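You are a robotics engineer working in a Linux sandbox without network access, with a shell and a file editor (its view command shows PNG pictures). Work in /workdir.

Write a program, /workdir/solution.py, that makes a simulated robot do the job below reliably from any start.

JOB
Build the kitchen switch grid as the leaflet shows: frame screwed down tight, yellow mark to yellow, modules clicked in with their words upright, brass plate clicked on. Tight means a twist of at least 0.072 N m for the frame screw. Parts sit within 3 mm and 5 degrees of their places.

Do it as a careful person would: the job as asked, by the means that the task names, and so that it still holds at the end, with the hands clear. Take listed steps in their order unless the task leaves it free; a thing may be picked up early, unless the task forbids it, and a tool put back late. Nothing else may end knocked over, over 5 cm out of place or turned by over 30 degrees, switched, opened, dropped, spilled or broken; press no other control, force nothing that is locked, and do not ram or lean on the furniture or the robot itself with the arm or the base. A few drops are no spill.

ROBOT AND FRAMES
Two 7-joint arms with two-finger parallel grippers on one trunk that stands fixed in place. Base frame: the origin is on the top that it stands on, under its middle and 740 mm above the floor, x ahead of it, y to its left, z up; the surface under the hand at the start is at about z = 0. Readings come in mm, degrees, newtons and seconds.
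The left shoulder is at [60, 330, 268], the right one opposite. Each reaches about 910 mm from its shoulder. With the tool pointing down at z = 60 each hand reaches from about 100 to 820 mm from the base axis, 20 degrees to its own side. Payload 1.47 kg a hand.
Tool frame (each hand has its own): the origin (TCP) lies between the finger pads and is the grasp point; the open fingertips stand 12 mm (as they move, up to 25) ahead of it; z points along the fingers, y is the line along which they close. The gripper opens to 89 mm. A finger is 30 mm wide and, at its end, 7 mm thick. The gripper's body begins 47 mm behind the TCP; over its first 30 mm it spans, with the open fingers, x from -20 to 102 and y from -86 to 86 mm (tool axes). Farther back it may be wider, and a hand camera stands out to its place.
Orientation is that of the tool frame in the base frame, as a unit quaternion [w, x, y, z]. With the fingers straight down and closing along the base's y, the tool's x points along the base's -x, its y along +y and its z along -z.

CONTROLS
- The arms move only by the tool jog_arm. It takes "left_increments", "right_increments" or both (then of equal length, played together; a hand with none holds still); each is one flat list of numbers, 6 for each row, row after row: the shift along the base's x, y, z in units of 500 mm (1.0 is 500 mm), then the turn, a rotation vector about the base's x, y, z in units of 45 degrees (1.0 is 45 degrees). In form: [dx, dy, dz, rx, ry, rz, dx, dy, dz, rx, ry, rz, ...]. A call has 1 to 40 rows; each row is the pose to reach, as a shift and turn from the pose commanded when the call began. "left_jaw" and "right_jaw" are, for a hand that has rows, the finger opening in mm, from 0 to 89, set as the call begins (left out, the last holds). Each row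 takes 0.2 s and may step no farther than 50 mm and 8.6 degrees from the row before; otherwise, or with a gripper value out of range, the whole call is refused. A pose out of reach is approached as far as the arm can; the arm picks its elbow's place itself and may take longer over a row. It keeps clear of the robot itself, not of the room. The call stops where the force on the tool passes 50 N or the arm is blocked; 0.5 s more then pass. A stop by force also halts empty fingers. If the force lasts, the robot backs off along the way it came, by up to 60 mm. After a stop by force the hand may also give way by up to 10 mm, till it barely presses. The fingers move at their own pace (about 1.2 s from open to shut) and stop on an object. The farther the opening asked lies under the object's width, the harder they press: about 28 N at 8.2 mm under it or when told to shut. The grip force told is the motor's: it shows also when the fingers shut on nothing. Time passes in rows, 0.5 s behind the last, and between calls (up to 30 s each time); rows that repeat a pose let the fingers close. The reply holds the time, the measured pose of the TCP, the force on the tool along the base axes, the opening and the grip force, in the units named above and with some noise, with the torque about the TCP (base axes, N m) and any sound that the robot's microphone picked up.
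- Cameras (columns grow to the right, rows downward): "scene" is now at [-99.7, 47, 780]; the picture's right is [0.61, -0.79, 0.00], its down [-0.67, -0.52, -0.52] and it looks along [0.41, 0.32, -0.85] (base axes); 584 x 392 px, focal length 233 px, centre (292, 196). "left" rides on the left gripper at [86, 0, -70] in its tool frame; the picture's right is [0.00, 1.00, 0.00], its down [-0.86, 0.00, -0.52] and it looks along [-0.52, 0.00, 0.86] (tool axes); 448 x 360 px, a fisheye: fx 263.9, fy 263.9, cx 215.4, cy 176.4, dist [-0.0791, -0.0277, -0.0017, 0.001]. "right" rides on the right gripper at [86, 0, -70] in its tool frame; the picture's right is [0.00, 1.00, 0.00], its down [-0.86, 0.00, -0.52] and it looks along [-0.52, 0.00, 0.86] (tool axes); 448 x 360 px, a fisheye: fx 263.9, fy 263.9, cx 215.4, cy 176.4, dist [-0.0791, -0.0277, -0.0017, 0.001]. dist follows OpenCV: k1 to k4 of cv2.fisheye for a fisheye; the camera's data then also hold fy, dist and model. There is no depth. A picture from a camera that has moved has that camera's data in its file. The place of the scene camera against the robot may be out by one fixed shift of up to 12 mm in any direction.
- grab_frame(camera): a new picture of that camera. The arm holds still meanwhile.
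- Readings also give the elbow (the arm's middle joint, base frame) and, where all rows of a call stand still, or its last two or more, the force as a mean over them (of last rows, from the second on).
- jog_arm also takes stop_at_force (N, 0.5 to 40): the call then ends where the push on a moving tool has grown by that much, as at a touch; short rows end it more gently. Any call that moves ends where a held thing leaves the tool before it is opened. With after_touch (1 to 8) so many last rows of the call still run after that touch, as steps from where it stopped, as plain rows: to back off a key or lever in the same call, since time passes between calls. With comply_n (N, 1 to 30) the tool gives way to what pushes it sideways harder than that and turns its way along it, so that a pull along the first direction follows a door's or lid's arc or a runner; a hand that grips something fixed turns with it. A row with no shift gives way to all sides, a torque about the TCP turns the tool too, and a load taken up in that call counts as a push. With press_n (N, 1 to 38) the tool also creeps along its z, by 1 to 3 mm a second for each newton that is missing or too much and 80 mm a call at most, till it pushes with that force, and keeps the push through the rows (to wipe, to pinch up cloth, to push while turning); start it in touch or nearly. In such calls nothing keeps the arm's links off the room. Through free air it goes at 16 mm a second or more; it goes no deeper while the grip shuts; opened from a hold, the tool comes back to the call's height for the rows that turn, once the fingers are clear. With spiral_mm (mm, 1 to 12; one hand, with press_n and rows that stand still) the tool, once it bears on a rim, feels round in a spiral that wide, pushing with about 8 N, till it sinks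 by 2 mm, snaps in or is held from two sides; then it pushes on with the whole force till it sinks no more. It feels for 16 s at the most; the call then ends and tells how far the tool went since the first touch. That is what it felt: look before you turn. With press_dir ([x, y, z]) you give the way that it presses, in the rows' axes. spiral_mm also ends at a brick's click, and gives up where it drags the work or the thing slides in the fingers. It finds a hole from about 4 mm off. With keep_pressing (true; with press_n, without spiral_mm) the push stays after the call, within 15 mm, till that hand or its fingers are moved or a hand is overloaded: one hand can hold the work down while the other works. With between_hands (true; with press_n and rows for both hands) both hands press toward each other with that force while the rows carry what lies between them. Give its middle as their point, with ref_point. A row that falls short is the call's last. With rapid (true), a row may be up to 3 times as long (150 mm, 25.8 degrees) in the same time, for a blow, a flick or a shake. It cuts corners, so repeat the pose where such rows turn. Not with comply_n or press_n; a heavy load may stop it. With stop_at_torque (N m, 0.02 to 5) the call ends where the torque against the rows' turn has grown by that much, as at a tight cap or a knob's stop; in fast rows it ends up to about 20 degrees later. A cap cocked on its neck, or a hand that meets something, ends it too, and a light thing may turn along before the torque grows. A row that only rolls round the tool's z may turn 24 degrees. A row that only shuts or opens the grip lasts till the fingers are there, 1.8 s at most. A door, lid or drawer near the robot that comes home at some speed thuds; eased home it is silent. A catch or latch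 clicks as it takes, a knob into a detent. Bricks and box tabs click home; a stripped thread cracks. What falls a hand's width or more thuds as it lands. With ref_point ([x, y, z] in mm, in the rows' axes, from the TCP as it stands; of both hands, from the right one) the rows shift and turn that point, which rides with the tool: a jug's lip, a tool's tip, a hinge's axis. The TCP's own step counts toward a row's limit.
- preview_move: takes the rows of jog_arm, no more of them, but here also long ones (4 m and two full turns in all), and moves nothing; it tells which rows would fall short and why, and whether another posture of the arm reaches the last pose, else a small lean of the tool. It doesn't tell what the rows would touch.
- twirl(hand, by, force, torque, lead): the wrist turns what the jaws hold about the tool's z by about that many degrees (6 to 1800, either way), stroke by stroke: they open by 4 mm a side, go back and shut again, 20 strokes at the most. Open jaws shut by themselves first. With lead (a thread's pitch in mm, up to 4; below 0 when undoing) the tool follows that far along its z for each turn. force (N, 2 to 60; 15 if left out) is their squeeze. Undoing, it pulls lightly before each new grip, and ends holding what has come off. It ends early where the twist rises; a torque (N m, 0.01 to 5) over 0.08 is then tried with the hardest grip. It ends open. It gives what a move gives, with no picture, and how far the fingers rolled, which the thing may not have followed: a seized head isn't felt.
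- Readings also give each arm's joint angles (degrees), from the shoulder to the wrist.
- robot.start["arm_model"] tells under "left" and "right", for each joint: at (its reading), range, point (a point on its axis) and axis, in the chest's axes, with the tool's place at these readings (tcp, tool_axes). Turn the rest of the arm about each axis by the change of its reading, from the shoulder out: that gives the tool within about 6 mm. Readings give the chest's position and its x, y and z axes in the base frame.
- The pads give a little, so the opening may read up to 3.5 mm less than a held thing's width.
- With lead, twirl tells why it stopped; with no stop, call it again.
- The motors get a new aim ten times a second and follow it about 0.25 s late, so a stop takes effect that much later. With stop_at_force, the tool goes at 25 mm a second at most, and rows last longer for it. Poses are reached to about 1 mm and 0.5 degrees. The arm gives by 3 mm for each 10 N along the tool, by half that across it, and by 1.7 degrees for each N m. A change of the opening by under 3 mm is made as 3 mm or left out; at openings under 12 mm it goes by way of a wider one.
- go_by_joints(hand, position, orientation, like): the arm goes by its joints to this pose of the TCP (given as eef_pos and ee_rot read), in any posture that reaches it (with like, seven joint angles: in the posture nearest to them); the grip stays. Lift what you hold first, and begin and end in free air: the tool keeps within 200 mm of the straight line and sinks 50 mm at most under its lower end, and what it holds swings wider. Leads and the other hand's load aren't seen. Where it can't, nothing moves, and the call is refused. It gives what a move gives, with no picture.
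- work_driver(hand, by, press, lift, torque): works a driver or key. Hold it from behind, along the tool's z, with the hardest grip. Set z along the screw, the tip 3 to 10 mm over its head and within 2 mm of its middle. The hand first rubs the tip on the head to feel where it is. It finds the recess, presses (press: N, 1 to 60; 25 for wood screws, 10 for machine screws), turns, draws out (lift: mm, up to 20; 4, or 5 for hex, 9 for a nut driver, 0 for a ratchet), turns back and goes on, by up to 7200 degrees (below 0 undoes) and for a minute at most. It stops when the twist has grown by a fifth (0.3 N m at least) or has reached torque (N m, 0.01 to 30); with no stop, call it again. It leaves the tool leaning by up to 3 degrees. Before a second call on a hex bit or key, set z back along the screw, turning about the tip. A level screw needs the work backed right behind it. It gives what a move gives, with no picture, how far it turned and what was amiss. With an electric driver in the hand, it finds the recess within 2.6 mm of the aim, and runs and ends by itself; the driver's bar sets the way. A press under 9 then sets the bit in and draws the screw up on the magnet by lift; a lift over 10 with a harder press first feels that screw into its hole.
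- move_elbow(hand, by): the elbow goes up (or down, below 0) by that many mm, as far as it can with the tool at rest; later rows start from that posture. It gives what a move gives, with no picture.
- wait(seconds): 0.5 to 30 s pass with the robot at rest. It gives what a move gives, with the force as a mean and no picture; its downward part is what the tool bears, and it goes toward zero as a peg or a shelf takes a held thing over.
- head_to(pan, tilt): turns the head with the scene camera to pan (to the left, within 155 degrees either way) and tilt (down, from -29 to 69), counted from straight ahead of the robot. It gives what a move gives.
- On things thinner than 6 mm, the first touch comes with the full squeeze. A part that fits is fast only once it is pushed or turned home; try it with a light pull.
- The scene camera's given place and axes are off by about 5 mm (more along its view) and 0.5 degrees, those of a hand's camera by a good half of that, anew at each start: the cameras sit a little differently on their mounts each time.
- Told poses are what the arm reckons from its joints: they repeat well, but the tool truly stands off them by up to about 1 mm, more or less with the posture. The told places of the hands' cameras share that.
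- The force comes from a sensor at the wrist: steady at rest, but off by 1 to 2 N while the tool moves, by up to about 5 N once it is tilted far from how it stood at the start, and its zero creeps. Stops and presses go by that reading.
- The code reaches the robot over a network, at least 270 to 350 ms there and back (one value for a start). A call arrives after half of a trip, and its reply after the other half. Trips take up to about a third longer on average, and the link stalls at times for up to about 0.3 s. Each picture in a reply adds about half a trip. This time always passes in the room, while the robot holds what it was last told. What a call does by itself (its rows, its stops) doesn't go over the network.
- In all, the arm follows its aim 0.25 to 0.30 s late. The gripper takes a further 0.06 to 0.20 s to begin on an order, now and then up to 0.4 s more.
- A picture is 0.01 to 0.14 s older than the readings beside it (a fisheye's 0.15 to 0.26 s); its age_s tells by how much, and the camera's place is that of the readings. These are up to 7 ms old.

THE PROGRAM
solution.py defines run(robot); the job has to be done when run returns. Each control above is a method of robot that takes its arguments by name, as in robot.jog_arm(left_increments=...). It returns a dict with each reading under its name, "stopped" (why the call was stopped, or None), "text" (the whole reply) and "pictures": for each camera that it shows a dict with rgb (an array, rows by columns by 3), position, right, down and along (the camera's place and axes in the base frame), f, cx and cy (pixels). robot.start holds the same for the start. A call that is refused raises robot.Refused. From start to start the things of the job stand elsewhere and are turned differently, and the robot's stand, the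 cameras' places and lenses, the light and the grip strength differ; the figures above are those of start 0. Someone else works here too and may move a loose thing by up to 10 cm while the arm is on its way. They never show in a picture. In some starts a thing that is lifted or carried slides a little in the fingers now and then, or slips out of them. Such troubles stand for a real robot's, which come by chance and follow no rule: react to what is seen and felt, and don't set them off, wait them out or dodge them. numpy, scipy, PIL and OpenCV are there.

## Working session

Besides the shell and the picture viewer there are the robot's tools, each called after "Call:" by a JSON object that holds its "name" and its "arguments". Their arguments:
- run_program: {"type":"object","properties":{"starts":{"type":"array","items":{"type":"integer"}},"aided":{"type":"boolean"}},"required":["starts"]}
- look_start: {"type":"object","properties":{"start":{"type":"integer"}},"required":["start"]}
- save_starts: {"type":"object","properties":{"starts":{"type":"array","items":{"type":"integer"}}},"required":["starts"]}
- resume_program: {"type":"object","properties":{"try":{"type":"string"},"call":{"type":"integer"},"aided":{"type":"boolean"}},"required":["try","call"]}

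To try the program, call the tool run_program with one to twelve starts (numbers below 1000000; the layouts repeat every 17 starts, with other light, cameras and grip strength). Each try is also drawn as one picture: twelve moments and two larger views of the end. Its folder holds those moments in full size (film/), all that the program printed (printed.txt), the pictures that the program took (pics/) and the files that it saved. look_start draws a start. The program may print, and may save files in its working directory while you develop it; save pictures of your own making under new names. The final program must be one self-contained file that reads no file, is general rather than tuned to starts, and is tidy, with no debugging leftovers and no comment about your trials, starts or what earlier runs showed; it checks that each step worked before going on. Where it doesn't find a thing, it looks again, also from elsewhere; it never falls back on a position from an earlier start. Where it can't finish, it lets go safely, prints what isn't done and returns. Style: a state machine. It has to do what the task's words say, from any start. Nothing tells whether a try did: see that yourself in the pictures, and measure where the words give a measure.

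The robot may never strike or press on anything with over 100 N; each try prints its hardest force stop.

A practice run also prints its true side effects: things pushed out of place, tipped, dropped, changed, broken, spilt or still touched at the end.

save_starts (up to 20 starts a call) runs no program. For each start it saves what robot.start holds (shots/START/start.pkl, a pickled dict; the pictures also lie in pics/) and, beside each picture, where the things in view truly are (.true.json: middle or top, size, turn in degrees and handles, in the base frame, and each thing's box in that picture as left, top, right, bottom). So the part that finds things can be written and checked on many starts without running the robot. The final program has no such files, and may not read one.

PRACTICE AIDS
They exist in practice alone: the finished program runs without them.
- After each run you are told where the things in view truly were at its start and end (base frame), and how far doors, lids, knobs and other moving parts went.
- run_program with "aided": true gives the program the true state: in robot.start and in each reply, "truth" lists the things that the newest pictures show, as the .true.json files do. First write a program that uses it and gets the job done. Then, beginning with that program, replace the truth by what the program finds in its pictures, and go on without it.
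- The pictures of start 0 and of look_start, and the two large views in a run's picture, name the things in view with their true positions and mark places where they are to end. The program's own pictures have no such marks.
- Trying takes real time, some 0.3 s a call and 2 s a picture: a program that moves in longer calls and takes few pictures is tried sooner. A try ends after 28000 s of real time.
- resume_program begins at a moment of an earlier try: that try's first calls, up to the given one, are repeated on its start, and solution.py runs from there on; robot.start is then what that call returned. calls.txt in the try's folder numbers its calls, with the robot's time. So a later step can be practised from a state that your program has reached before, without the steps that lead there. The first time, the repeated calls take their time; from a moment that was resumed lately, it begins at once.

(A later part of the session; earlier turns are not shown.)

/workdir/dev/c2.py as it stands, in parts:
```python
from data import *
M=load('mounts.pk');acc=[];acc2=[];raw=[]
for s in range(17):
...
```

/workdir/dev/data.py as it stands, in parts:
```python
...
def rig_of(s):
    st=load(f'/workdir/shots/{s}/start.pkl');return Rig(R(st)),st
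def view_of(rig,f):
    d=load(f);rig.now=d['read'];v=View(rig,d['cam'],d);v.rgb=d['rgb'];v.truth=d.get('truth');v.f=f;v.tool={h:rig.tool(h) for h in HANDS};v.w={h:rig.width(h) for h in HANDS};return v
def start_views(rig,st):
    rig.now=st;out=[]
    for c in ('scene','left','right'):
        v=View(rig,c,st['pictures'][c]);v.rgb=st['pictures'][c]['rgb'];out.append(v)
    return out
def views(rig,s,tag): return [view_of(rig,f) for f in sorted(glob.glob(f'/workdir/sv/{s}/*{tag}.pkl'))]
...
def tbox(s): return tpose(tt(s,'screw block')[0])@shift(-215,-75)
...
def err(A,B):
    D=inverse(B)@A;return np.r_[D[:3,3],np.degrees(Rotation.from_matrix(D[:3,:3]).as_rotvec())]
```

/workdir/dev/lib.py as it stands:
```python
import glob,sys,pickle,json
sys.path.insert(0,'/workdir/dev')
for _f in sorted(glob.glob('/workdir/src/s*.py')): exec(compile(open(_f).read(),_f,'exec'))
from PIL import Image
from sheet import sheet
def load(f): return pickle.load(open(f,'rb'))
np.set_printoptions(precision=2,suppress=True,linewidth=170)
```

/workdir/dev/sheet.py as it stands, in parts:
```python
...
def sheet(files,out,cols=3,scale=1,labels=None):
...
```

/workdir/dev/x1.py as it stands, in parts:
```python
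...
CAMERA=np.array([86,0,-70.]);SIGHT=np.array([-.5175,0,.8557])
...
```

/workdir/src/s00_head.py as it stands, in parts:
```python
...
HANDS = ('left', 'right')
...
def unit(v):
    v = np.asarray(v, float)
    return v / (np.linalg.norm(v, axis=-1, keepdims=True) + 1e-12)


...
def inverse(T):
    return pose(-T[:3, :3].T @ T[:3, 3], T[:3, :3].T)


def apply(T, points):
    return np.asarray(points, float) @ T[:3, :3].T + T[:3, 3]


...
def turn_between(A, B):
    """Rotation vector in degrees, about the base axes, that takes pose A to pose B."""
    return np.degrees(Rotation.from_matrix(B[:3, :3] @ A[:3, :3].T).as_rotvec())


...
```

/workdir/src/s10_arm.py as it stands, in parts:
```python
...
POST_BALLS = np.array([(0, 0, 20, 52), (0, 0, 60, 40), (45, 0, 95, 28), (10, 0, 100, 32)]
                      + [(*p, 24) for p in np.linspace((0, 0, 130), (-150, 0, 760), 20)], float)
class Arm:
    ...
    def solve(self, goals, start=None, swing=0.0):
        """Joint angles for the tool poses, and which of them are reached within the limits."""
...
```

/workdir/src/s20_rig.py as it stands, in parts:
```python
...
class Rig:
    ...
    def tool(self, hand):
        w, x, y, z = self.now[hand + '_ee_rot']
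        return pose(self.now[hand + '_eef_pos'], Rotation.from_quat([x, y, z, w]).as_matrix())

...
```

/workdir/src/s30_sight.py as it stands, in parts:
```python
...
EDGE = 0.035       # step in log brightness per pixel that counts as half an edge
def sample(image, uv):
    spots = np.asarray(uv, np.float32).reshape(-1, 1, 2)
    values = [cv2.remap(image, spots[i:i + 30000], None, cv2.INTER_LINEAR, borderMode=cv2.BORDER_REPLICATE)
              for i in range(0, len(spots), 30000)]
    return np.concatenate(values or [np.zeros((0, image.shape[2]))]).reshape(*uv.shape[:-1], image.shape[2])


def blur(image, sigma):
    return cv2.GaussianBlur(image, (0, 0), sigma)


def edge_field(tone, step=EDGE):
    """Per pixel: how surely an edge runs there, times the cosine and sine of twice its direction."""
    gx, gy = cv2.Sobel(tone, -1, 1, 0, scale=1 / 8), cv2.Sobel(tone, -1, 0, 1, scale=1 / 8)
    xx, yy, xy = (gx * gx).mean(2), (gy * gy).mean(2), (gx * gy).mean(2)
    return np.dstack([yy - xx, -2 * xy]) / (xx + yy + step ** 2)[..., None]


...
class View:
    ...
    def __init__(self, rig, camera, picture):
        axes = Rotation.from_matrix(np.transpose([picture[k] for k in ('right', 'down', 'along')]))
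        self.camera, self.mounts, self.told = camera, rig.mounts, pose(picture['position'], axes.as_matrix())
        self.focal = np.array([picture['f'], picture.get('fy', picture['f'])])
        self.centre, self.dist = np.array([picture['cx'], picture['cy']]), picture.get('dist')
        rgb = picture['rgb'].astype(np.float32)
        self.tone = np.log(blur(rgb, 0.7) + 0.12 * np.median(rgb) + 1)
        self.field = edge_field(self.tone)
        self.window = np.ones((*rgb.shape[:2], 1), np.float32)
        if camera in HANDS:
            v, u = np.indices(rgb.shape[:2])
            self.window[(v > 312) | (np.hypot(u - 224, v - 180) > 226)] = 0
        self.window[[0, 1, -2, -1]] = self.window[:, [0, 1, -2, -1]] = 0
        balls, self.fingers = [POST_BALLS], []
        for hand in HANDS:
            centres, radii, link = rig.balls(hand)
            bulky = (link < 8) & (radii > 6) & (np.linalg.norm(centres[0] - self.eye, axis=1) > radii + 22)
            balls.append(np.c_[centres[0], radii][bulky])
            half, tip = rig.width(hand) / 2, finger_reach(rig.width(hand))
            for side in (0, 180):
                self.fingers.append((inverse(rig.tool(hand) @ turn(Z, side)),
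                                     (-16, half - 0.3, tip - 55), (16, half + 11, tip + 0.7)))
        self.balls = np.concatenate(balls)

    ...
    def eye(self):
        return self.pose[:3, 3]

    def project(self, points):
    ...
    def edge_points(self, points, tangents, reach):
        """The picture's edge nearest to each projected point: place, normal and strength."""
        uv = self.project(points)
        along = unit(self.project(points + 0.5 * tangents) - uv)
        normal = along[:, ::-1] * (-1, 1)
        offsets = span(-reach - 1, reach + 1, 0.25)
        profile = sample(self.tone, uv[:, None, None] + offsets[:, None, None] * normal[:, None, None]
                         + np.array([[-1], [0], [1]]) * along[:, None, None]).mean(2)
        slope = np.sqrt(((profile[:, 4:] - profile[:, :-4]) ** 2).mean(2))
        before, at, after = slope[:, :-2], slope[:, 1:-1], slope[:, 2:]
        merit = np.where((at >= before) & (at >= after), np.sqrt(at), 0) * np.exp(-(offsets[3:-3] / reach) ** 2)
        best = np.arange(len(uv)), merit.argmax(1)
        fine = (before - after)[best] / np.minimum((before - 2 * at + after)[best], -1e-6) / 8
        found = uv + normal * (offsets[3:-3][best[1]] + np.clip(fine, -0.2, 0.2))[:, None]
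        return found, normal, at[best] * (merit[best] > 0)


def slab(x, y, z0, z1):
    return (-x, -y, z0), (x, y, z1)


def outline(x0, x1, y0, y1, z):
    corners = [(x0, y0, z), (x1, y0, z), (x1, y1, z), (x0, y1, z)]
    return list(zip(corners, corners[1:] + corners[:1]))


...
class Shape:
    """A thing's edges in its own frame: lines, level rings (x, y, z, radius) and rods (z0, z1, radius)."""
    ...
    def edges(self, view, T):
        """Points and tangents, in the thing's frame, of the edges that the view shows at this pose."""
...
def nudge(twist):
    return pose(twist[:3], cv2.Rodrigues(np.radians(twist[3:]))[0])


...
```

View /workdir/dev/a.png

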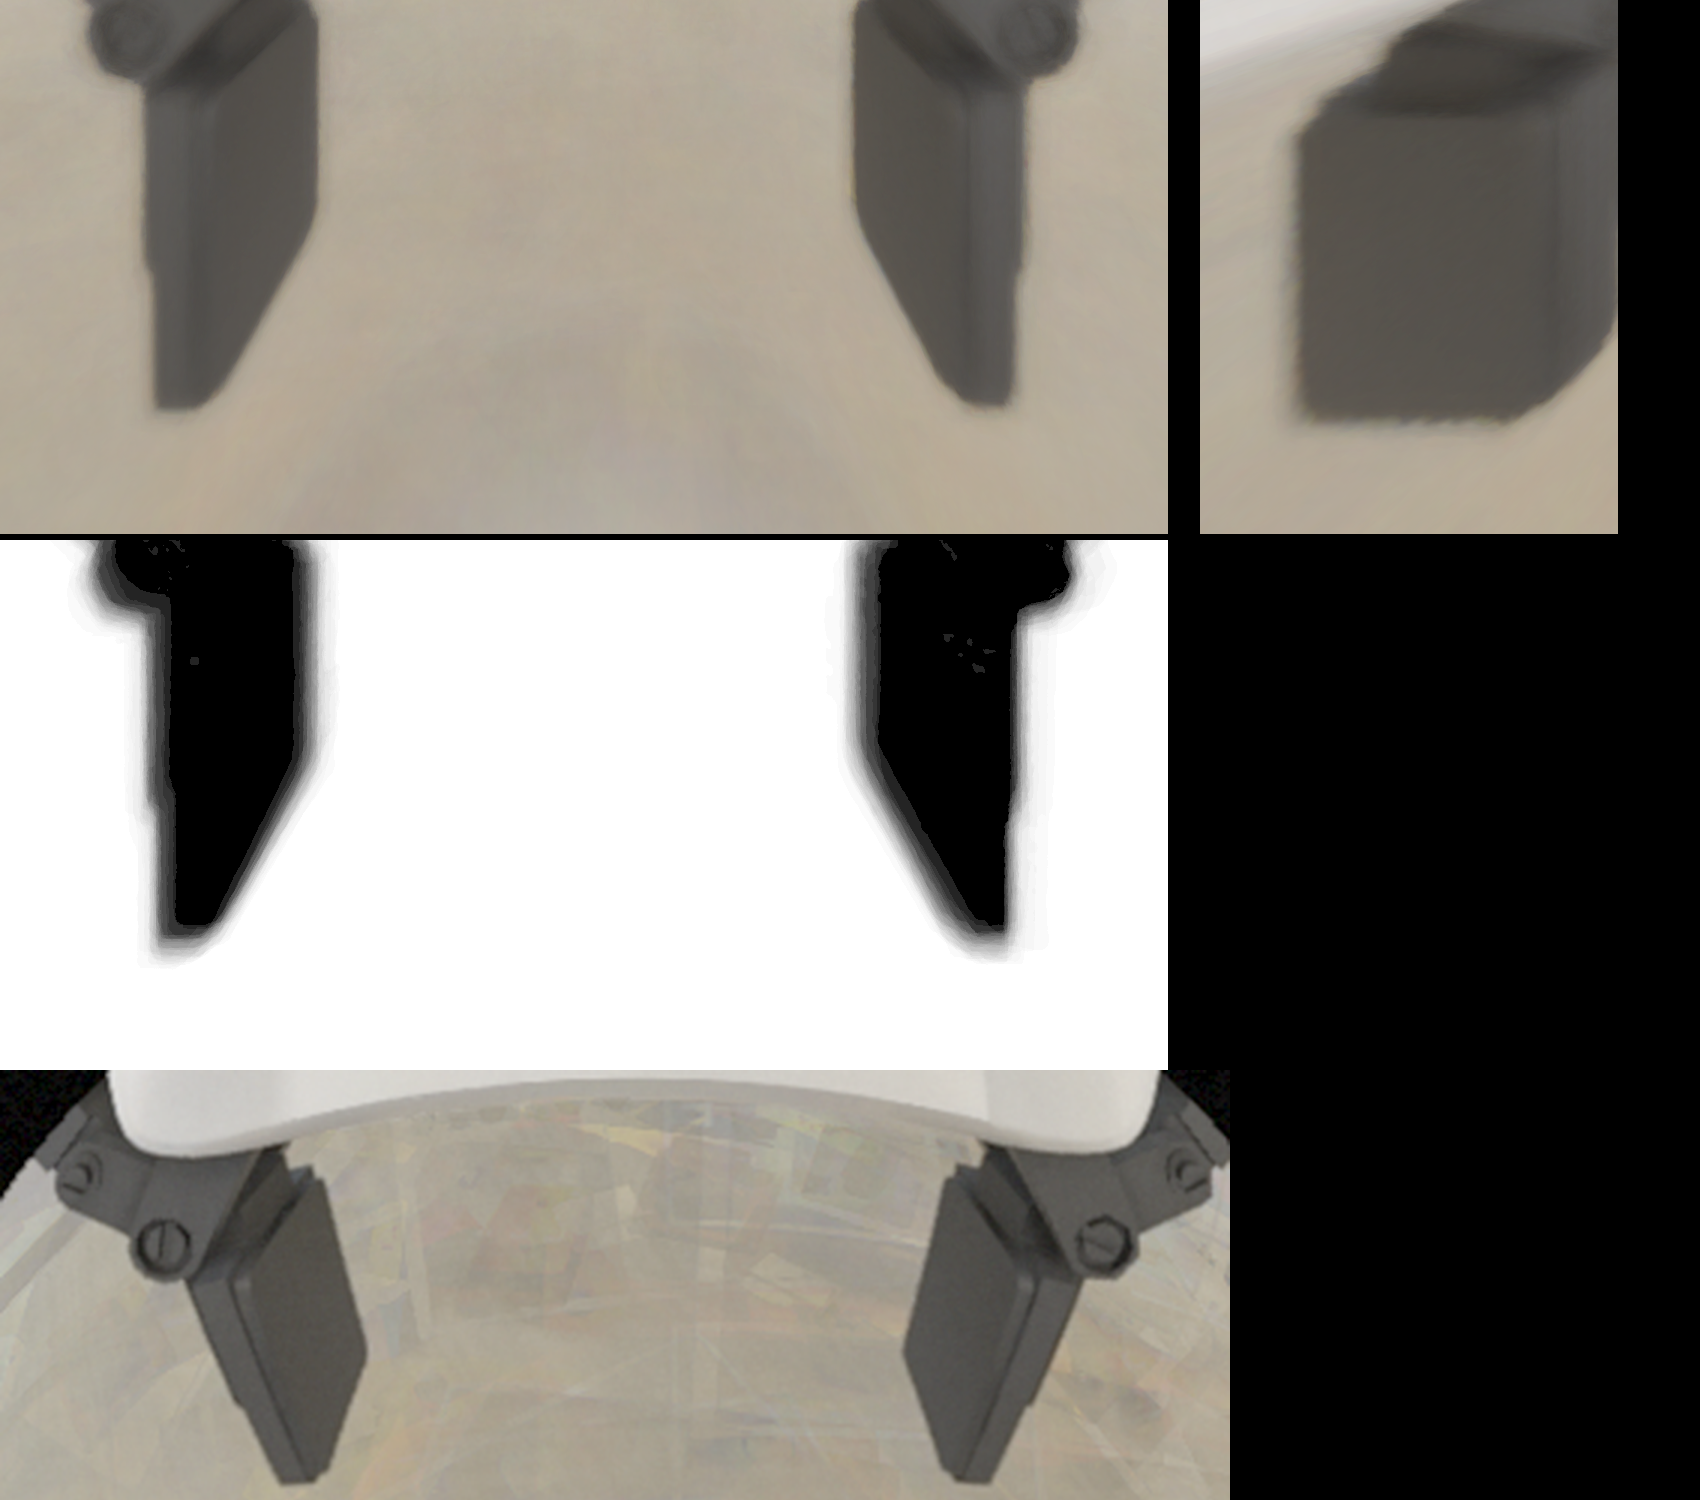

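```bash
cd /workdir && python3 - <<'E'
p='/workdir/src/s30_sight.py';s=open(p).read()
s=s.replace("""        rgb = picture['rgb'].astype(np.float32)
        self.tone = np.log(blur(rgb, 0.7) + 0.12 * np.median(rgb) + 1)
        self.field = edge_field(self.tone)
""","""        rgb = picture['rgb'].astype(np.float32)
        self.image = blur(rgb, 0.7) + 0.12 * np.median(rgb) + 1
        self.field = edge_field(np.log(self.image))
""")
s=s.replace("""profile = sample(self.tone, uv""","""profile = sample(self.image, uv""")
s=s.replace("""        slope = np.sqrt(((profile[:, 4:] - profile[:, :-4]) ** 2).mean(2))
""","""        slope = np.sqrt(((profile[:, 4:] - profile[:, :-4]) ** 2).mean(2)) / profile.mean((1, 2))[:, None]
""")
s=s.replace("""        balls, self.fingers = [POST_BALLS], []
""","""        self.tools = {hand: rig.tool(hand) for hand in HANDS}
        balls, self.fingers = [POST_BALLS], []
""")
open(p,'w').write(s)
E
cat > dev/c3.py <<'E'
from data import *
G=dict(a=68.5,i=66,z=58,bx=120,y0=-100,y1=110,lz=50,lx=48,ly=8,tx=35,ty=103,fb=-14,ft=10,fo=51.4,fe=10)
def ln(a,b,n):
    a,b=np.array(a,float),np.array(b,float);return np.c_[a+np.outer((np.arange(n)+.5)/n,b-a),np.tile(unit(b-a),(n,1))]
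def boxm(m):
    L=[ln(*l,17) for l in outline(-m['a'],m['a'],-m['a'],m['a'],m['z'])+outline(-m['i'],m['i'],-m['i'],m['i'],m['z'])]+[ln(*l,28) for l in outline(-m['bx'],m['bx'],m['y0'],m['y1'],18)]
    L+=[ln(*l,4) for l in outline(-m['tx'],m['tx'],75,m['ty'],18.3)[1:]]
    for s in(-1,1): L+=[ln(*l,2) for l in outline(s*m['lx'],s*62,-m['ly'],m['ly'],m['lz'])[::2]+[((s*m['lx'],-8,m['lz']),(s*m['lx'],8,m['lz']))]]
    a=np.arange(8)*np.pi/4
    for s in(-1,1): L.append(np.c_[s*56+2*np.cos(a),2*np.sin(a),m['lz']+0*a,-np.sin(a),np.cos(a),0*a])
    return np.vstack(L)
def fing(m):
    L=[]
    for s in(-1,1): L+=[ln((m['fb'],s*44.4,-20),(m['fb'],s*44.4,5),6),ln((-10,s*44.4,m['ft']),(9,s*44.4,m['ft']),5),ln((15,s*m['fo'],-4),(15,s*m['fo'],7),4),ln((15,s*47.5,m['fe']),(15,s*50,m['fe']),2)]
    return np.vstack(L)
M=load('mounts.pk');D={}
for s in range(17):
    rig,st=rig_of(s);rig.mounts.update(M[s]);V=views(rig,s,'box')+views(rig,s,'survey')
    for v in V: del v.field,v.rgb
    sh=Shape(8,outline(0,9,0,9,0),solids=[slab(68.5,68.5,18,50)]);sh.marks=boxm(G)
    D[s]=dict(rig=rig,V=V,B=tbox(s),x=np.r_[np.zeros(4),err(M[s]['left'],np.eye(4)),err(M[s]['right'],np.eye(4))],vis=None)
keys=list(G);g=np.array([G[k] for k in keys],float);SIG=np.r_[5,5,.7,2,[3,3,3,.35,.35,.35]*2]
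def setx(d,x):
    d['rig'].mounts['left']=nudge(x[4:10]);d['rig'].mounts['right']=nudge(x[10:16]);return d['B']@nudge(np.r_[x[:3],0,0,x[3]])
for it,reach in enumerate((5,3,2,1.5,1.5,1.5)):
    S=np.eye(len(g))*1e-3;b=np.zeros(len(g));back={}
    for s,d in D.items():
        T=setx(d,d['x']);m=dict(zip(keys,g));mk=boxm(m);fm=fing(m);obs=[];sh.marks=mk
        for v in d['V']:
            p,t=sh.edges(v,T);idx=np.array([np.argmin(abs(mk[:,:3]-q).sum(1)) for q in p],int)
            tl=v.tools[v.camera]
            P=np.r_[apply(T,p),apply(tl,fm[:,:3])];Tn=np.r_[t@T[:3,:3].T,fm[:,3:]@tl[:3,:3].T]
            f,n,st=v.edge_points(P,Tn,reach);obs.append((v,idx,f,n,st/(st+EDGE)*np.r_[np.ones(len(p)),np.full(len(fm),1.)]))
        def res(x,g):
            T=setx(d,x);m=dict(zip(keys,g));mk=boxm(m);fm=fing(m)
            return np.concatenate([((v.project(np.r_[apply(T,mk[idx,:3]),apply(v.tools[v.camera],fm[:,:3])])-f)*n).sum(1) for v,idx,f,n,w in obs])
        r=res(d['x'],g);w=np.concatenate([o[4] for o in obs])/(1+(r/max(.5,reach/2.5))**2)
        Jx=np.transpose([res(d['x']+.01*e,g)-r for e in np.eye(16)])/.01;Jg=np.transpose([res(d['x'],g+.01*e)-r for e in np.eye(len(g))])/.01
        A=Jx.T*w@Jx+np.diag(4/SIG**2);Bm=Jx.T*w@Jg;ex=-Jx.T*w@r-4*d['x']/SIG**2
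        S+=Jg.T*w@Jg-Bm.T@np.linalg.solve(A,Bm);b+=-Jg.T*w@r-Bm.T@np.linalg.solve(A,ex);back[s]=(A,Bm,ex)
        isf=np.concatenate([np.r_[np.zeros(len(o[1])),np.ones(len(fm))] for o in obs])>0;d['r']=(np.median(abs(r[~isf])),np.median(abs(r[isf])))
    dg=np.linalg.solve(S,b);g+=dg
    for s,d in D.items(): A,Bm,ex=back[s];d['x']=d['x']+np.linalg.solve(A,ex-Bm@dg)
    print({k:round(float(v),2) for k,v in zip(keys,g)})
for s,d in D.items(): print(s,d['x'],np.round(d['r'],2));setx(d,d['x']);M[s]=dict(d['rig'].mounts)
print(np.mean([d['x'] for d in D.values()],0));print(np.std([d['x'] for d in D.values()],0))
pickle.dump(M,open('mounts2.pk','wb'))
E
cd dev && time python3 c3.py
```

```text
{'a': 68.18, 'i': 66.27, 'z': 57.71, 'bx': 119.59, 'y0': -99.89, 'y1': 109.51, 'lz': 49.85, 'lx': 48.04, 'ly': 7.92, 'tx': 35.06, 'ty': 102.78, 'fb': -14.14, 'ft': 10.03, 'fo': 51.78, 'fe': 10.21}
{'a': 68.15, 'i': 66.3, 'z': 57.61, 'bx': 119.52, 'y0': -99.86, 'y1': 109.41, 'lz': 49.91, 'lx': 48.01, 'ly': 7.9, 'tx': 35.07, 'ty': 102.89, 'fb': -14.26, 'ft': 10.02, 'fo': 51.85, 'fe': 10.13}
{'a': 68.21, 'i': 66.28, 'z': 57.57, 'bx': 119.49, 'y0': -99.84, 'y1': 109.37, 'lz': 49.96, 'lx': 47.98, 'ly': 7.9, 'tx': 35.06, 'ty': 102.99, 'fb': -14.36, 'ft': 10.02, 'fo': 51.85, 'fe': 10.05}
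{'a': 68.29, 'i': 66.24, 'z': 57.59, 'bx': 119.48, 'y0': -99.82, 'y1': 109.36, 'lz': 50.0, 'lx': 47.97, 'ly': 7.9, 'tx': 35.06, 'ty': 103.06, 'fb': -14.44, 'ft': 10.02, 'fo': 51.84, 'fe': 9.99}
{'a': 68.39, 'i': 66.2, 'z': 57.66, 'bx': 119.47, 'y0': -99.8, 'y1': 109.36, 'lz': 50.04, 'lx': 47.96, 'ly': 7.89, 'tx': 35.06, 'ty': 103.12, 'fb': -14.49, 'ft': 10.01, 'fo': 51.84, 'fe': 9.95}
{'a': 68.5, 'i': 66.15, 'z': 57.77, 'bx': 119.47, 'y0': -99.78, 'y1': 109.38, 'lz': 50.08, 'lx': 47.96, 'ly': 7.89, 'tx': 35.05, 'ty': 103.16, 'fb': -14.53, 'ft': 10.0, 'fo': 51.84, 'fe': 9.92}
0 [ 0.4   0.33 -0.16 -0.01 -0.12 -0.6   0.87 -0.14  0.32  0.09  1.6   0.44  1.9   0.3  -0.66 -0.3 ] [0.45 0.56]
1 [ 0.02 -0.12 -0.29 -0.21  3.47  4.46  0.4  -0.01 -0.23  0.53  2.3   2.71  2.87  0.02  0.05  0.2 ] [0.44 0.81]
2 [-0.38  0.08 -0.12 -0.13  1.65  2.09 -8.2   0.35 -0.01  0.5  -0.23 -2.49  0.73 -0.27  0.17  0.36] [0.56 0.7 ]
3 [ 0.14 -0.14 -0.16 -0.19 -0.23  0.1   1.09  0.05  0.03  0.3   3.35 -1.53 -4.79  0.03  0.23  0.41] [0.46 0.64]
4 [-0.3  -0.37  0.11 -0.13 -0.46 -3.04 -2.87  0.05 -0.01  0.27 -0.39 -2.83 -2.74 -0.    0.13  0.19] [0.62 0.69]
5 [ 0.63 -0.03 -0.71  0.13  3.97  1.9   1.41 -0.08  0.1   0.    3.1  -4.15 -0.1  -0.22  0.26 -0.12] [0.47 0.8 ]
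6 [ 0.49  0.95  0.43 -0.16 -0.83  0.76 -7.1   0.08 -0.22  0.1   0.24 -2.13  3.59 -0.5  -0.27  0.09] [0.65 1.08]
7 [ 0.35 -0.37 -0.17 -0.21  0.09 -2.41  0.47 -0.1  -0.19  0.12  0.05  1.24 -3.62 -0.35  0.22 -0.04] [0.53 0.67]
8 [-0.03  0.34  0.41 -0.15 -0.35 -2.01 -0.8   0.13 -0.27 -0.13 -0.31 -0.05  0.12 -0.22  0.04  0.34] [0.45 1.09]
9 [ 0.94 -0.11 -0.49 -0.    2.04  1.27  2.07 -0.27 -0.15 -0.04 -1.85 -0.9   0.25 -0.27  0.21 -0.04] [0.55 0.86]
10 [ 0.87  0.22  0.26 -0.04  2.27  0.39 -0.96 -0.06  0.17  0.45 -2.59  0.23 -4.09 -0.11 -0.09  0.11] [0.62 0.88]
11 [ 0.65  0.27  0.24 -0.2  -1.29 -0.9  -5.77  0.14  0.12  0.09 -0.42 -0.44  0.04 -0.01  0.03  0.18] [0.47 0.61]
12 [ 0.42 -0.01  0.18 -0.16  0.77  1.63 -5.17 -0.09 -0.02  0.08 -0.52 -1.37 -4.98 -0.16  0.23  0.09] [0.55 0.77]
13 [ 0.6  -0.52 -0.39 -0.1  -0.05 -0.46 -1.05 -0.07  0.17  0.08 -2.08  2.9   1.89  0.01 -0.23  0.04] [0.51 0.63]
14 [ 0.4  -0.05  0.19 -0.19  0.89  2.94 -2.06 -0.17  0.12  0.06  3.87 -2.94  1.89 -0.34 -0.28  0.23] [0.45 0.65]
15 [ 0.11 -0.59 -0.39  0.09 -0.32 -0.43 -5.74 -0.01  0.05  0.04  0.15 -1.06 -0.53  0.19  0.02 -0.51] [0.55 0.95]
16 [-0.15  0.2   0.14 -0.1  -0.74  1.01 -0.41 -0.08 -0.07 -0.07  1.03 -1.78  2.38 -0.17  0.03  0.26] [0.42 0.68]
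[ 0.3   0.   -0.05 -0.1   0.63  0.39 -1.99 -0.02 -0.01  0.15  0.43 -0.83 -0.31 -0.12  0.01  0.09]
[0.38 0.36 0.32 0.1  1.49 1.89 3.14 0.14 0.16 0.19 1.83 1.88 2.68 0.2  0.24 0.23]
real	0m20.683s
user	0m19.920s
sys	0m0.807s
```

```bash
cd /workdir/dev && cat > c4.py <<'E'
from data import *
exec(open('c3.py').read().split("M=load")[0].split("from data import *")[1])
G.update({'a': 68.5, 'i': 66.15, 'z': 57.77, 'bx': 119.47, 'y0': -99.78, 'y1': 109.38, 'lz': 50.08, 'lx': 47.96, 'ly': 7.89, 'tx': 35.05, 'ty': 103.16, 'fb': -14.53, 'ft': 10.0, 'fo': 51.84, 'fe': 9.92})
M=load('mounts2.pk');fm=fing(G)
sh=Shape(8,outline(0,9,0,9,0),solids=[slab(68.5,68.5,18,50)]);sh.marks=boxm(G);ims=[]
for s in (1,8):
    rig,st=rig_of(s);rig.mounts.update(M[s]);V=views(rig,s,'box')
    for v in V:
        tl=v.tools[v.camera];P=apply(tl,fm[:,:3]);f,n,_=v.edge_points(P,fm[:,3:]@tl[:3,:3].T,2.5)
        T=fit(sh,[v],tbox(s),np.eye(6)*3,(4,2,1.5,1.5));p,t=sh.edges(v,T);Q=apply(T,p);f2,n2,_=v.edge_points(Q,t@T[:3,:3].T,1.5)
        print(v.camera,err(inverse(tl)@v.told,CAMERA),'box',err(T,tbox(s)),np.median(abs(((v.project(Q)-f2)*n2).sum(1))).round(2),load(v.f)['age_s'])
        if v in (V[0],V[4]):
            print(((v.project(P)-f)*n).sum(1).round(1))
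            im=cv2.resize(v.rgb,None,fx=3,fy=3,interpolation=cv2.INTER_CUBIC)
            for u in v.project(np.r_[P,Q]): cv2.circle(im,tuple(np.int32((u+.5)*48-8)),16,(0,255,0),-1,cv2.LINE_AA,4)
            ims.append(Image.fromarray(im).rotate(180))
sheet(ims[:2],'a.png',2)
E
python3 c4.py
```

```text
right [-0.8  -0.55 -1.48 -0.06 -0.14  0.13] box [ 2.51 -0.76 -0.01  0.33 -0.28 -0.27] 0.26 0.201
[ 0.6  0.7 -0.9  0.5  0.5  1.2  0.1 -1.  -0.5  1.  -1.5 -0.5 -0.2  0.4 -1.9  1.8  1.9 -1.5 -0.5 -1.2 -0.2  0.7  0.4  1.6  1.5  1.5  1.6  1.6  0.5  0.5  0.1 -1.9 -2.8
  2.1]
right [ 1.08 -0.94 -1.49  0.04 -0.1   0.1 ] box [ 0.51 -0.35 -0.05 -0.1   0.05 -0.31] 0.25 0.214
right [ 1.58  0.94 -0.55  0.11 -0.04 -0.02] box [-0.43 -2.17  0.22 -0.4  -0.18 -0.25] 0.37 0.203
right [-0.4   1.75 -0.48  0.03  0.22 -0.05] box [ 0.49 -3.31 -0.03 -0.28 -0.47 -0.33] 0.28 0.191
left [ 0.07 -1.4  -0.33 -0.06  0.03  0.05] box [-0.18  0.16 -0.13  0.01 -0.05 -0.17] 0.31 0.186
[-0.1 -0.1 -0.1 -0.1 -0.3 -0.1 -0.3 -0.5 -0.5 -0.4 -0.7  0.7  0.7  0.5  0.5 -1.  -0.9 -2.  -1.7 -1.9 -1.9 -1.7 -1.7 -1.4 -1.3 -1.4 -1.5 -1.6 -2.8 -2.6 -2.5 -2.5  0.6
  1.2]
left [ 1.05 -0.4   0.17  0.04 -0.03  0.09] box [-0.05 -0.02 -0.17  0.06 -0.14 -0.13] 0.28 0.193
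left [ 0.14 -0.3   0.57 -0.02 -0.01 -0.05] box [-0.13  0.18  0.05  0.33 -0.13 -0.18] 0.32 0.165
left [-0.72 -0.83  0.03  0.02 -0.08  0.22] box [-0.13 -0.03 -0.62  0.16  0.06 -0.2 ] 0.28 0.163
right [-2.01  0.5  -1.09  0.09  0.1   0.08] box [ 0.06  0.56  0.75 -0.5   0.36 -0.04] 0.37 0.211
[-2.  -0.7  0.2 -2.2 -1.4  3.   2.8 -1.2  2.9 -1.5  2.9  0.7  0.3 -0.1  3.  -0.5 -0.6  3.   3.  -1.   0.3 -1.2 -0.5 -2.6 -0.9 -0.7  3.  -0.1 -0.9 -2.  -2.  -1.9  0.3
  0.2]
right [-0.23 -1.27 -1.6   0.06 -0.1   0.07] box [-0.31  0.67  0.99 -0.06  0.28 -0.19] 0.26 0.228
right [ 1.23 -0.24 -1.23  0.13  0.01  0.02] box [ 0.14  0.48  1.06 -0.03  0.16 -0.04] 0.24 0.221
right [ 0.94  0.8  -0.4  -0.1   0.    0.11] box [ 0.35  0.5   1.09  0.05 -0.01 -0.17] 0.29 0.21
left [-0.4  -1.13 -0.41  0.01 -0.04 -0.01] box [-0.3  -0.14  0.34  0.    0.05 -0.15] 0.34 0.221
[ 1.6  1.4  1.5  1.6  1.4  1.4  0.9  1.1  1.1  1.   0.9  1.7  1.7  1.7  1.6 -0.5 -1.  -0.5 -0.7 -0.6 -0.4 -0.6 -0.5 -0.  -0.2 -0.1 -0.2 -0.3 -1.  -1.  -1.  -0.8  0.6
  0.4]
left [ 0.71 -0.14  0.05  0.04 -0.15 -0.03] box [-0.17  0.19  0.41  0.01 -0.12 -0.2 ] 0.26 0.235
left [ 0.11  0.6   0.48  0.12 -0.01 -0.07] box [-0.1   0.23  0.47  0.08 -0.14 -0.15] 0.35 0.241
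left [ 0.03  0.19  0.16  0.06 -0.07  0.25] box [-0.32  0.09  0.69 -0.25 -0.07 -0.21] 0.32 0.226
```

View /workdir/dev/a.png

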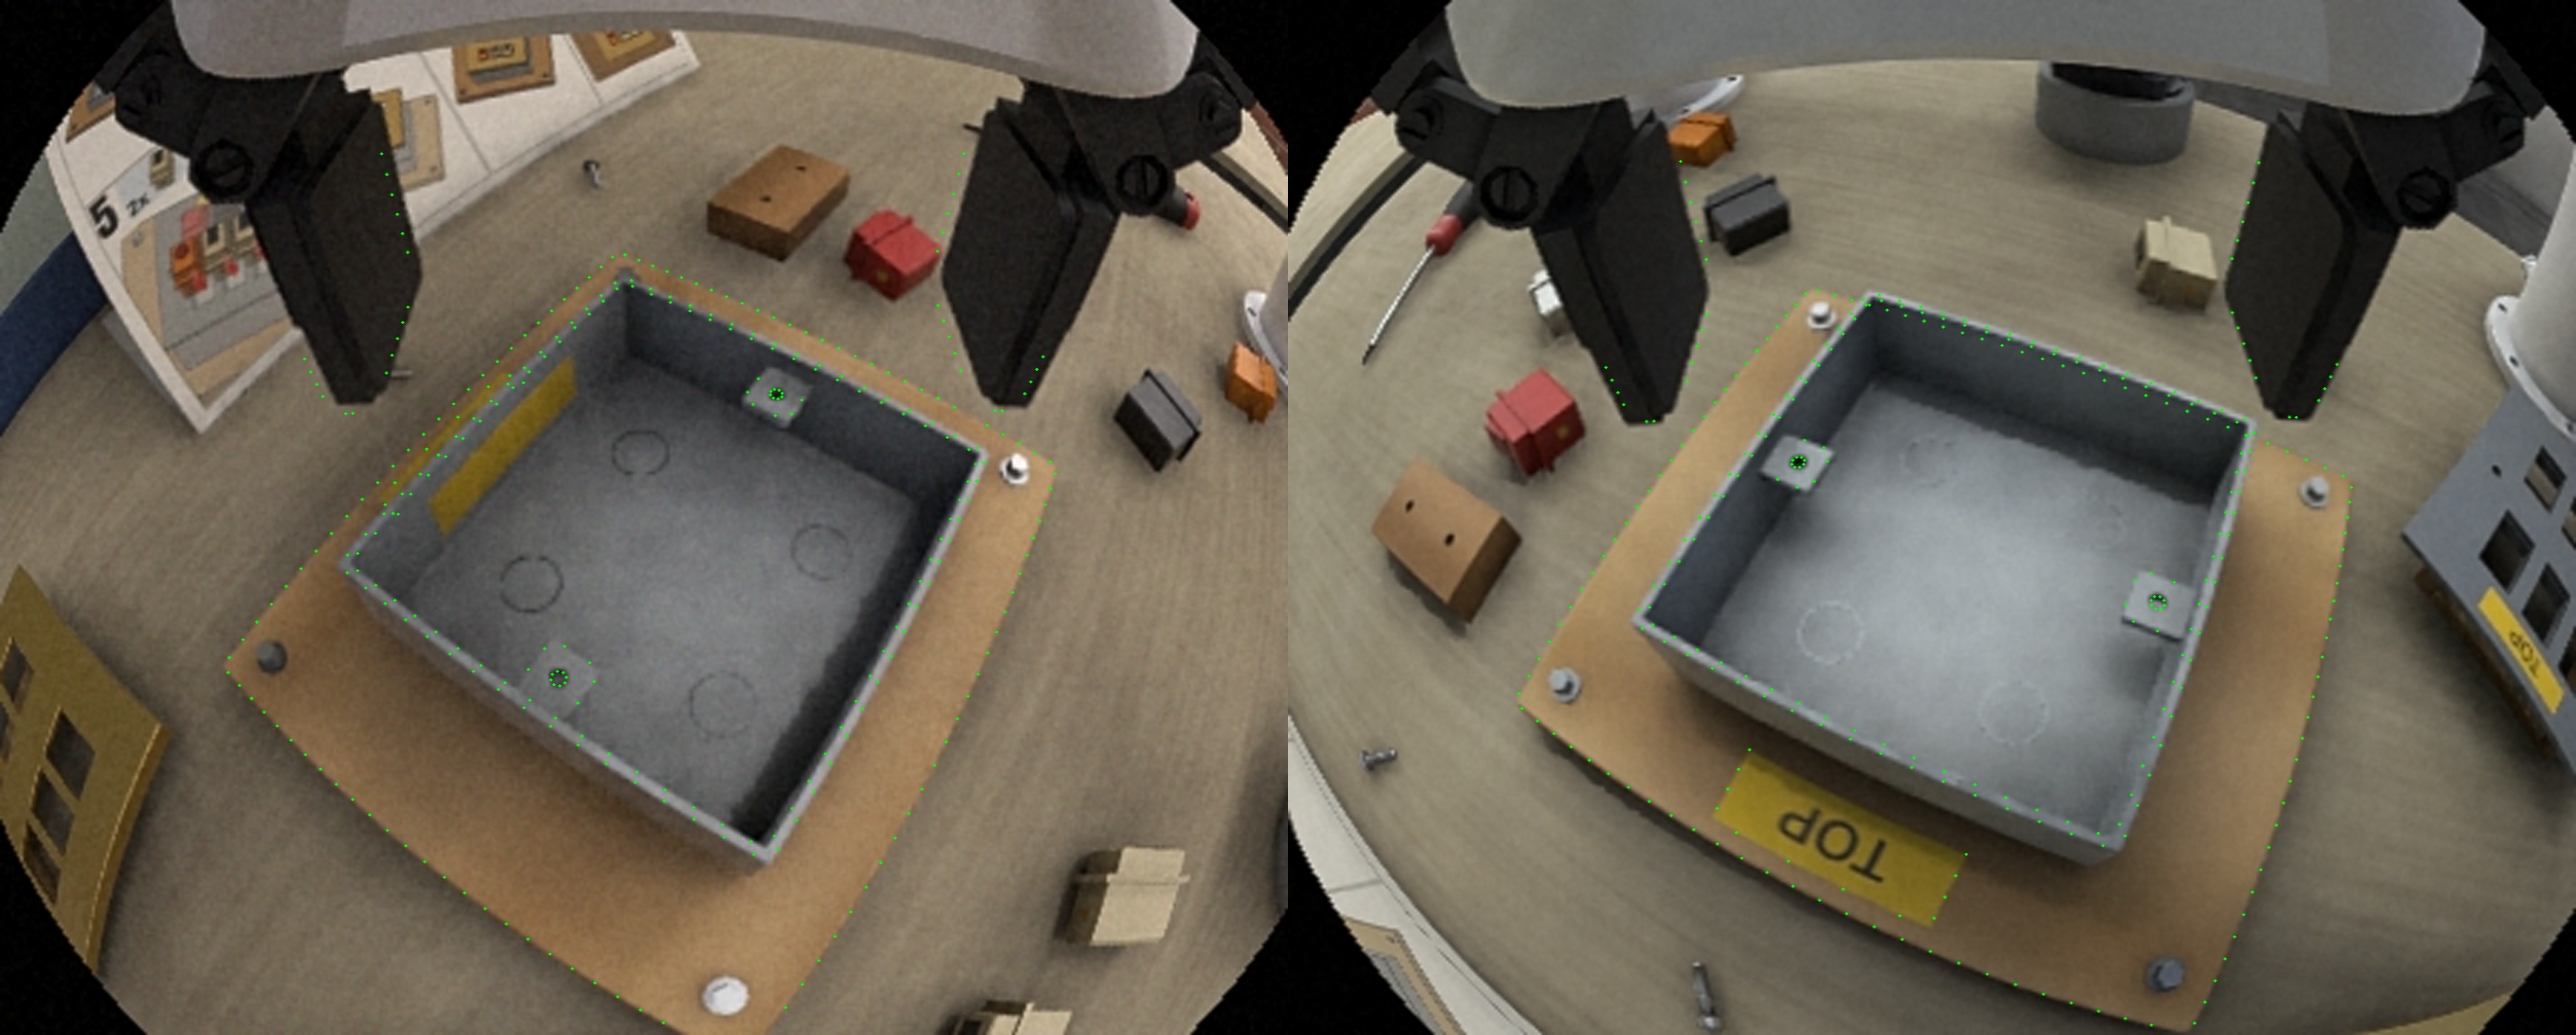

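```bash
cd /workdir/dev && cat > c5.py <<'E'
from data import *
for s in (1,8):
    rig,st=rig_of(s)
    for v in start_views(rig,st)[1:]:
        tl=v.tools[v.camera];print('start',v.camera,v.told[:3,3]-(tl@CAMERA)[:3,3])
    V=[view_of(rig,f) for f in sorted(glob.glob(f'../sv/{s}/0*.pkl'))][:-1]
    for v,n in zip(V,V[1:]+[None]):
        tl=v.tools[v.camera];later=n.tools[v.camera] if n and n.camera!=v.camera else None
        print(v.camera,v.told[:3,3]-(tl@CAMERA)[:3,3],turn_between(tl@CAMERA,v.told),'' if later is None else (later[:3,3]-tl[:3,3]))
print(load(V[0].f)['read'])
for f in sorted(glob.glob('../runs/004_start1/*.pkl'))[:12]:
    d=load(f);print(f[-18:],[k for k in d if k not in('rgb',)][-4:]);break
E
python3 c5.py
```

```text
start left [ 0.16 -0.03 -0.57]
start right [-1.92  0.6   0.89]
left [ 0.36 -0.59 -0.11] [ 0.01 -0.01 -0.12] 
left [ 0.42 -0.69 -0.44] [-0.01  0.09 -0.18] 
left [ 0.44 -0.19 -0.09] [-0.13  0.03  0.13] 
left [-0.01 -0.71 -0.74] [-0.1  -0.06 -0.09] 
left [ 0.34  0.32 -0.66] [ 0.02 -0.03  0.04] [-152.3  375.5   87.9]
right [-1.96  0.27  0.71] [-0.17 -0.06 -0.08] 
right [-1.92  0.3   0.98] [-0.1   0.17  0.01] 
right [-1.36  0.63  0.79] [-0.1   0.07 -0.06] 
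right [-1.7   0.4   1.01] [-0.07  0.07 -0.03] 
right [-2.11  0.04  0.87] [-0.18 -0.04  0.  ] 
right [-1.35  0.59  0.98] [-0.08  0.01 -0.18] 
right [-1.81  0.39  0.92] [-0.06  0.02 -0.14] 
right [-1.61  0.34  0.99] [-0.11 -0.05 -0.01] 
right [-1.28  0.79  1.08] [-0.19  0.03  0.13] [  18.5 -554.   133. ]
left [ 1.28  0.52 -0.44] [-0.08  0.03 -0.03] 
left [ 0.94  0.55 -0.32] [ 0.05 -0.   -0.1 ] 
left [ 0.11  0.13 -0.63] [-0.04 -0.01  0.03] 
left [ 0.33 -0.99 -0.32] [-0.01  0.02 -0.23] 
start left [ 0.2  -0.27 -0.2 ]
start right [-1.9  -0.06  1.2 ]
right [-1.04 -0.08  0.54] [ 0.02  0.07 -0.11] [-0.2  0.2 -0.5]
left [ 1.06 -0.38  0.51] [ 0.03 -0.01 -0.18] 
left [ 0.66 -0.14 -0.52] [ 0.03  0.11 -0.02] [ 0.2  0.  -0.2]
right [-1.58  0.1   0.59] [-0.    0.13 -0.17] 
right [-1.79 -0.35  1.52] [-0.1   0.03 -0.12] 
right [-0.92 -0.49  0.86] [-0.01  0.2  -0.09] 
right [-1.96  0.    1.19] [-0.03  0.04 -0.07] [-0.2  0.1  0. ]
left [-0.02 -1.18 -0.36] [ 0.26 -0.04 -0.23] 
left [0.79 0.38 0.51] [-0.11  0.22  0.18] [128.1 335.4  88. ]
right [-1.51 -0.12  0.9 ] [-0.04  0.11 -0.1 ] 
right [-0.81 -0.17  0.6 ] [-0.07  0.04  0.02] 
right [-1.99 -0.24  1.2 ] [ 0.12 -0.11 -0.01] 
right [-1.84 -0.26  0.87] [-0.06  0.06 -0.11] 
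right [-1.47 -0.46  0.85] [-0.12  0.06 -0.01] 
right [-1.05 -0.35  0.66] [ 0.03  0.1  -0.1 ] [-189.9 -461.1  134. ]
left [ 0.78  0.98 -0.23] [ 0.04  0.01 -0.02] 
left [ 0.61  0.37 -0.11] [-0.02  0.15 -0.04] 
left [ 0.76  0.15 -0.04] [-0.06  0.11  0.04] 
left [ 0.04  0.23 -0.08] [-0.05  0.04 -0.26] 
{'stopped': None, 't': 5.2, 'left_eef_pos': [358.1, 158.2, 324.7], 'left_ee_rot': [0.0, 0.001, 1.0, 0.0], 'left_force': [0.0, 0.2, -0.2], 'left_ft_torque': [-0.03, -0.01, 0.0], 'left_grip_width': 88.8, 'left_gripper_force': 0.0, 'left_joint angles': [61.6, -29.5, -24.4, 125.9, -11.9, 81.6, -138.2], 'left_elbow': [30.1, 431.0, 547.0], 'right_eef_pos': [814.4, -190.5, 207.6], 'right_ee_rot': [0.001, 0.97, 0.0, 0.244], 'right_force': [0.4, -0.4, -0.2], 'right_ft_torque': [0.05, 0.05, 0.02], 'right_grip_width': 88.8, 'right_gripper_force': 0.0, 'right_joint angles': [12.2, 43.3, -0.9, 68.4, -7.7, 40.9, 16.4], 'right_elbow': [294.0, -280.1, 445.0], 'chest position': [0.0, 0.1, 268.0], 'chest axes': [[1.0, 0.0, 0.0], [0.0, 1.0, 0.0], [0.0, 0.0, 1.0]], 'head pan, tilt': [-0.3, 55.1]}
start1/003_box.pkl ['age_s', 'read', 'truth', 'cam']
```

```bash
cd /workdir/dev && cat > c5.py <<'E'
from data import *
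M=load('mounts.pk')
sh=Shape(8,outline(-68.5,68.5,-68.5,68.5,58)+outline(-66,66,-66,66,58)+outline(-119.5,119.5,-99.8,109.4,18),[(s*56,0,50,2) for s in(-1,1)],solids=[slab(68.5,68.5,18,58)])
for s in range(17):
    rig,st=rig_of(s);o=[]
    for v in start_views(rig,st)[1:]:
        tl=v.tools[v.camera];o+=[v.told[:3,3]-(tl@CAMERA)[:3,3]]
    V=views(rig,s,'box')+views(rig,s,'survey')
    for h in HANDS:
        W=[v for v in V if v.camera==h]
        A=np.concatenate([np.c_[np.eye(3),v.tools[h][:3,:3]] for v in W]);b=np.concatenate([v.told[:3,3]-(v.tools[h]@CAMERA)[:3,3] for v in W])
        x=np.linalg.lstsq(A,b,rcond=None)[0];o+=[x[:3]]
    for h in HANDS:
        W=[v for v in V if v.camera==h];rig.mounts[h]=np.eye(4)
        T=fit(sh,W,tbox(s),np.diag([5,5,.5,0,0,2])[[0,1,2,5]],(9,6,4,2.5,1.5,1.5),rig.mounts);o+=[(T[:3,3]-tbox(s)[:3,3])[:2]]
    print(s,*[np.round(x,1) for x in o])
E
python3 c5.py
```

```text
0 [-0.8 -0.6 -0.2] [1.3 1.2 1.2] [-0.5 -0.6 -0.6] [1.6 1.3 1.3] [-0.  -0.7] [2.9 1.2]
1 [ 0.2 -0.  -0.6] [-1.9  0.6  0.9] [ 0.8 -0.1 -0.7] [-1.6  0.5  1.2] [0. 0.] [-1.8 -0.9]
2 [ 0.2 -0.4 -0.3] [-1.5  0.9  0.4] [ 0.4 -0.4 -0.6] [-1.2  0.8  0.8] [ 1.  -0.2] [-1.1  1.1]
3 [0.1 0.3 0. ] [-1.7 -0.2  0.4] [ 0.5  0.2 -0.2] [-1.  -0.4  1. ] [ 0.4 -0.1] [-1.4 -0.3]
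4 [-0.1 -0.7 -0.1] [-0.6  1.8  1. ] [ 0.1 -0.9 -0.1] [-0.1  1.6  0.8] [ 0. -1.] [-1.   1.5]
5 [-1.5 -0.1 -0.5] [1.8 0.3 1.2] [-0.7 -0.3 -0.3] [1.8 0.1 0.8] [-0.7 -0.3] [ 1.2 -1. ]
6 [ 0.2 -0.8 -0.1] [-0.8  1.7  1. ] [ 0.4 -0.8 -0.4] [-0.8  1.4  0.6] [ 1.  -1.2] [0.1 1.3]
7 [ 0.7  0.  -0.3] [-2.1  0.4  0.9] [ 0.8 -0.1 -0.1] [-1.6  0.1  1.4] [ 1.4 -0.6] [-1.2 -0.3]
8 [ 0.2 -0.3 -0.2] [-1.9 -0.1  1.2] [0.7 0.1 0.6] [-1.4 -0.2  0.7] [ 0.3 -0.1] [-0.3 -0.7]
9 [-0.9 -0.1 -0.3] [1.3 0.2 0.7] [-0.7 -0.4 -0.4] [1.8 0.2 1.3] [-0.8 -1. ] [ 2.1 -0.6]
10 [-0.2  0.7 -0. ] [-0.6 -2.   0.9] [ 0.   0.9 -0.4] [-0.4 -1.9  0.8] [0.4 1.6] [ 0.1 -1.8]
11 [ 0.3  0.2 -0. ] [-1.4 -0.6  0.7] [0.7 0.2 0. ] [-1.1 -0.5  0.6] [ 0.7 -0.5] [-1.1 -1.1]
12 [ 0.4 -0.7 -0.1] [-0.9  1.4  1. ] [ 0.6 -0.6  0.4] [-0.6  1.5  1.5] [ 0.5 -1.2] [-0.7  0.3]
13 [-0.3  0.3 -0.2] [-0.4 -1.1  0.6] [-0.1  0.6 -0.5] [-0.  -1.3  0.9] [-0.2  0.2] [-1.  -1.6]
14 [ 0.  -0.1 -0.2] [-1.3  0.9  0.8] [ 0.5 -0.5 -0.4] [-1.   0.9  0.8] [ 0.1 -0.7] [-1.5  0.7]
15 [-1.   0.3 -0.3] [1.6 0.  1.1] [-0.8 -0.2 -0.4] [ 2.  -0.1  1.3] [-1.8  0.3] [ 1.6 -0.3]
16 [-0.1 -0.6 -0.1] [-0.7  1.4  0.7] [ 0.4 -0.6 -0.2] [-0.2  1.1  1.5] [ 0.5 -0.3] [-0.2  0.6]
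```

```bash
cd /workdir/dev && cat > c5.py <<'E'
from data import *
A=[];b=[];rot=[]
for s in range(17):
    rig,st=rig_of(s);V=views(rig,s,'box')+views(rig,s,'survey')+start_views(rig,st)[1:]
    for v in V:
        h=v.camera;tl=v.told@inverse(CAMERA);k=2*s+(h=='right');a=np.zeros((3,105));a[:,3*k:3*k+3]=np.eye(3);a[:,102:]=tl[:3,:3];A.append(a);b.append(tl[:3,3]-v.tools[h][:3,3]);rot.append(err(tl,v.tools[h])[3:])
A=np.concatenate(A);b=np.concatenate(b);x=np.linalg.lstsq(A,b,rcond=None)[0];print(x[102:],(A@x-b).reshape(-1,3).std(0),np.mean(rot,0),np.std(rot,0))
print(repr(st['pictures']['left']['down'].tolist()),st['pictures']['left']['position'].tolist(),load(V[0].f)['down'].tolist())
r=(A@x-b).reshape(-1,3);i=np.cumsum([len(glob.glob(f'../sv/{s}/*box.pkl')+glob.glob(f'../sv/{s}/*survey.pkl'))+2 for s in range(17)]);print(r[i-1].mean(0),r[i-1].std(0),r[i-2].mean(0),r[i-2].std(0))
E
python3 c5.py
```

```text
[0.31 0.01 0.1 ] [0.26 0.25 0.23] [0.02 0.03 0.04] [0.09 0.08 0.09]
[0.8556, -0.0009, 0.5177] [368.7, -86.6, 334.0] [0.3613, -0.7743, 0.5195]
[ 0.04 -0.04 -0.03] [0.15 0.17 0.17] [ 0.04  0.03 -0.  ] [0.16 0.15 0.12]
```

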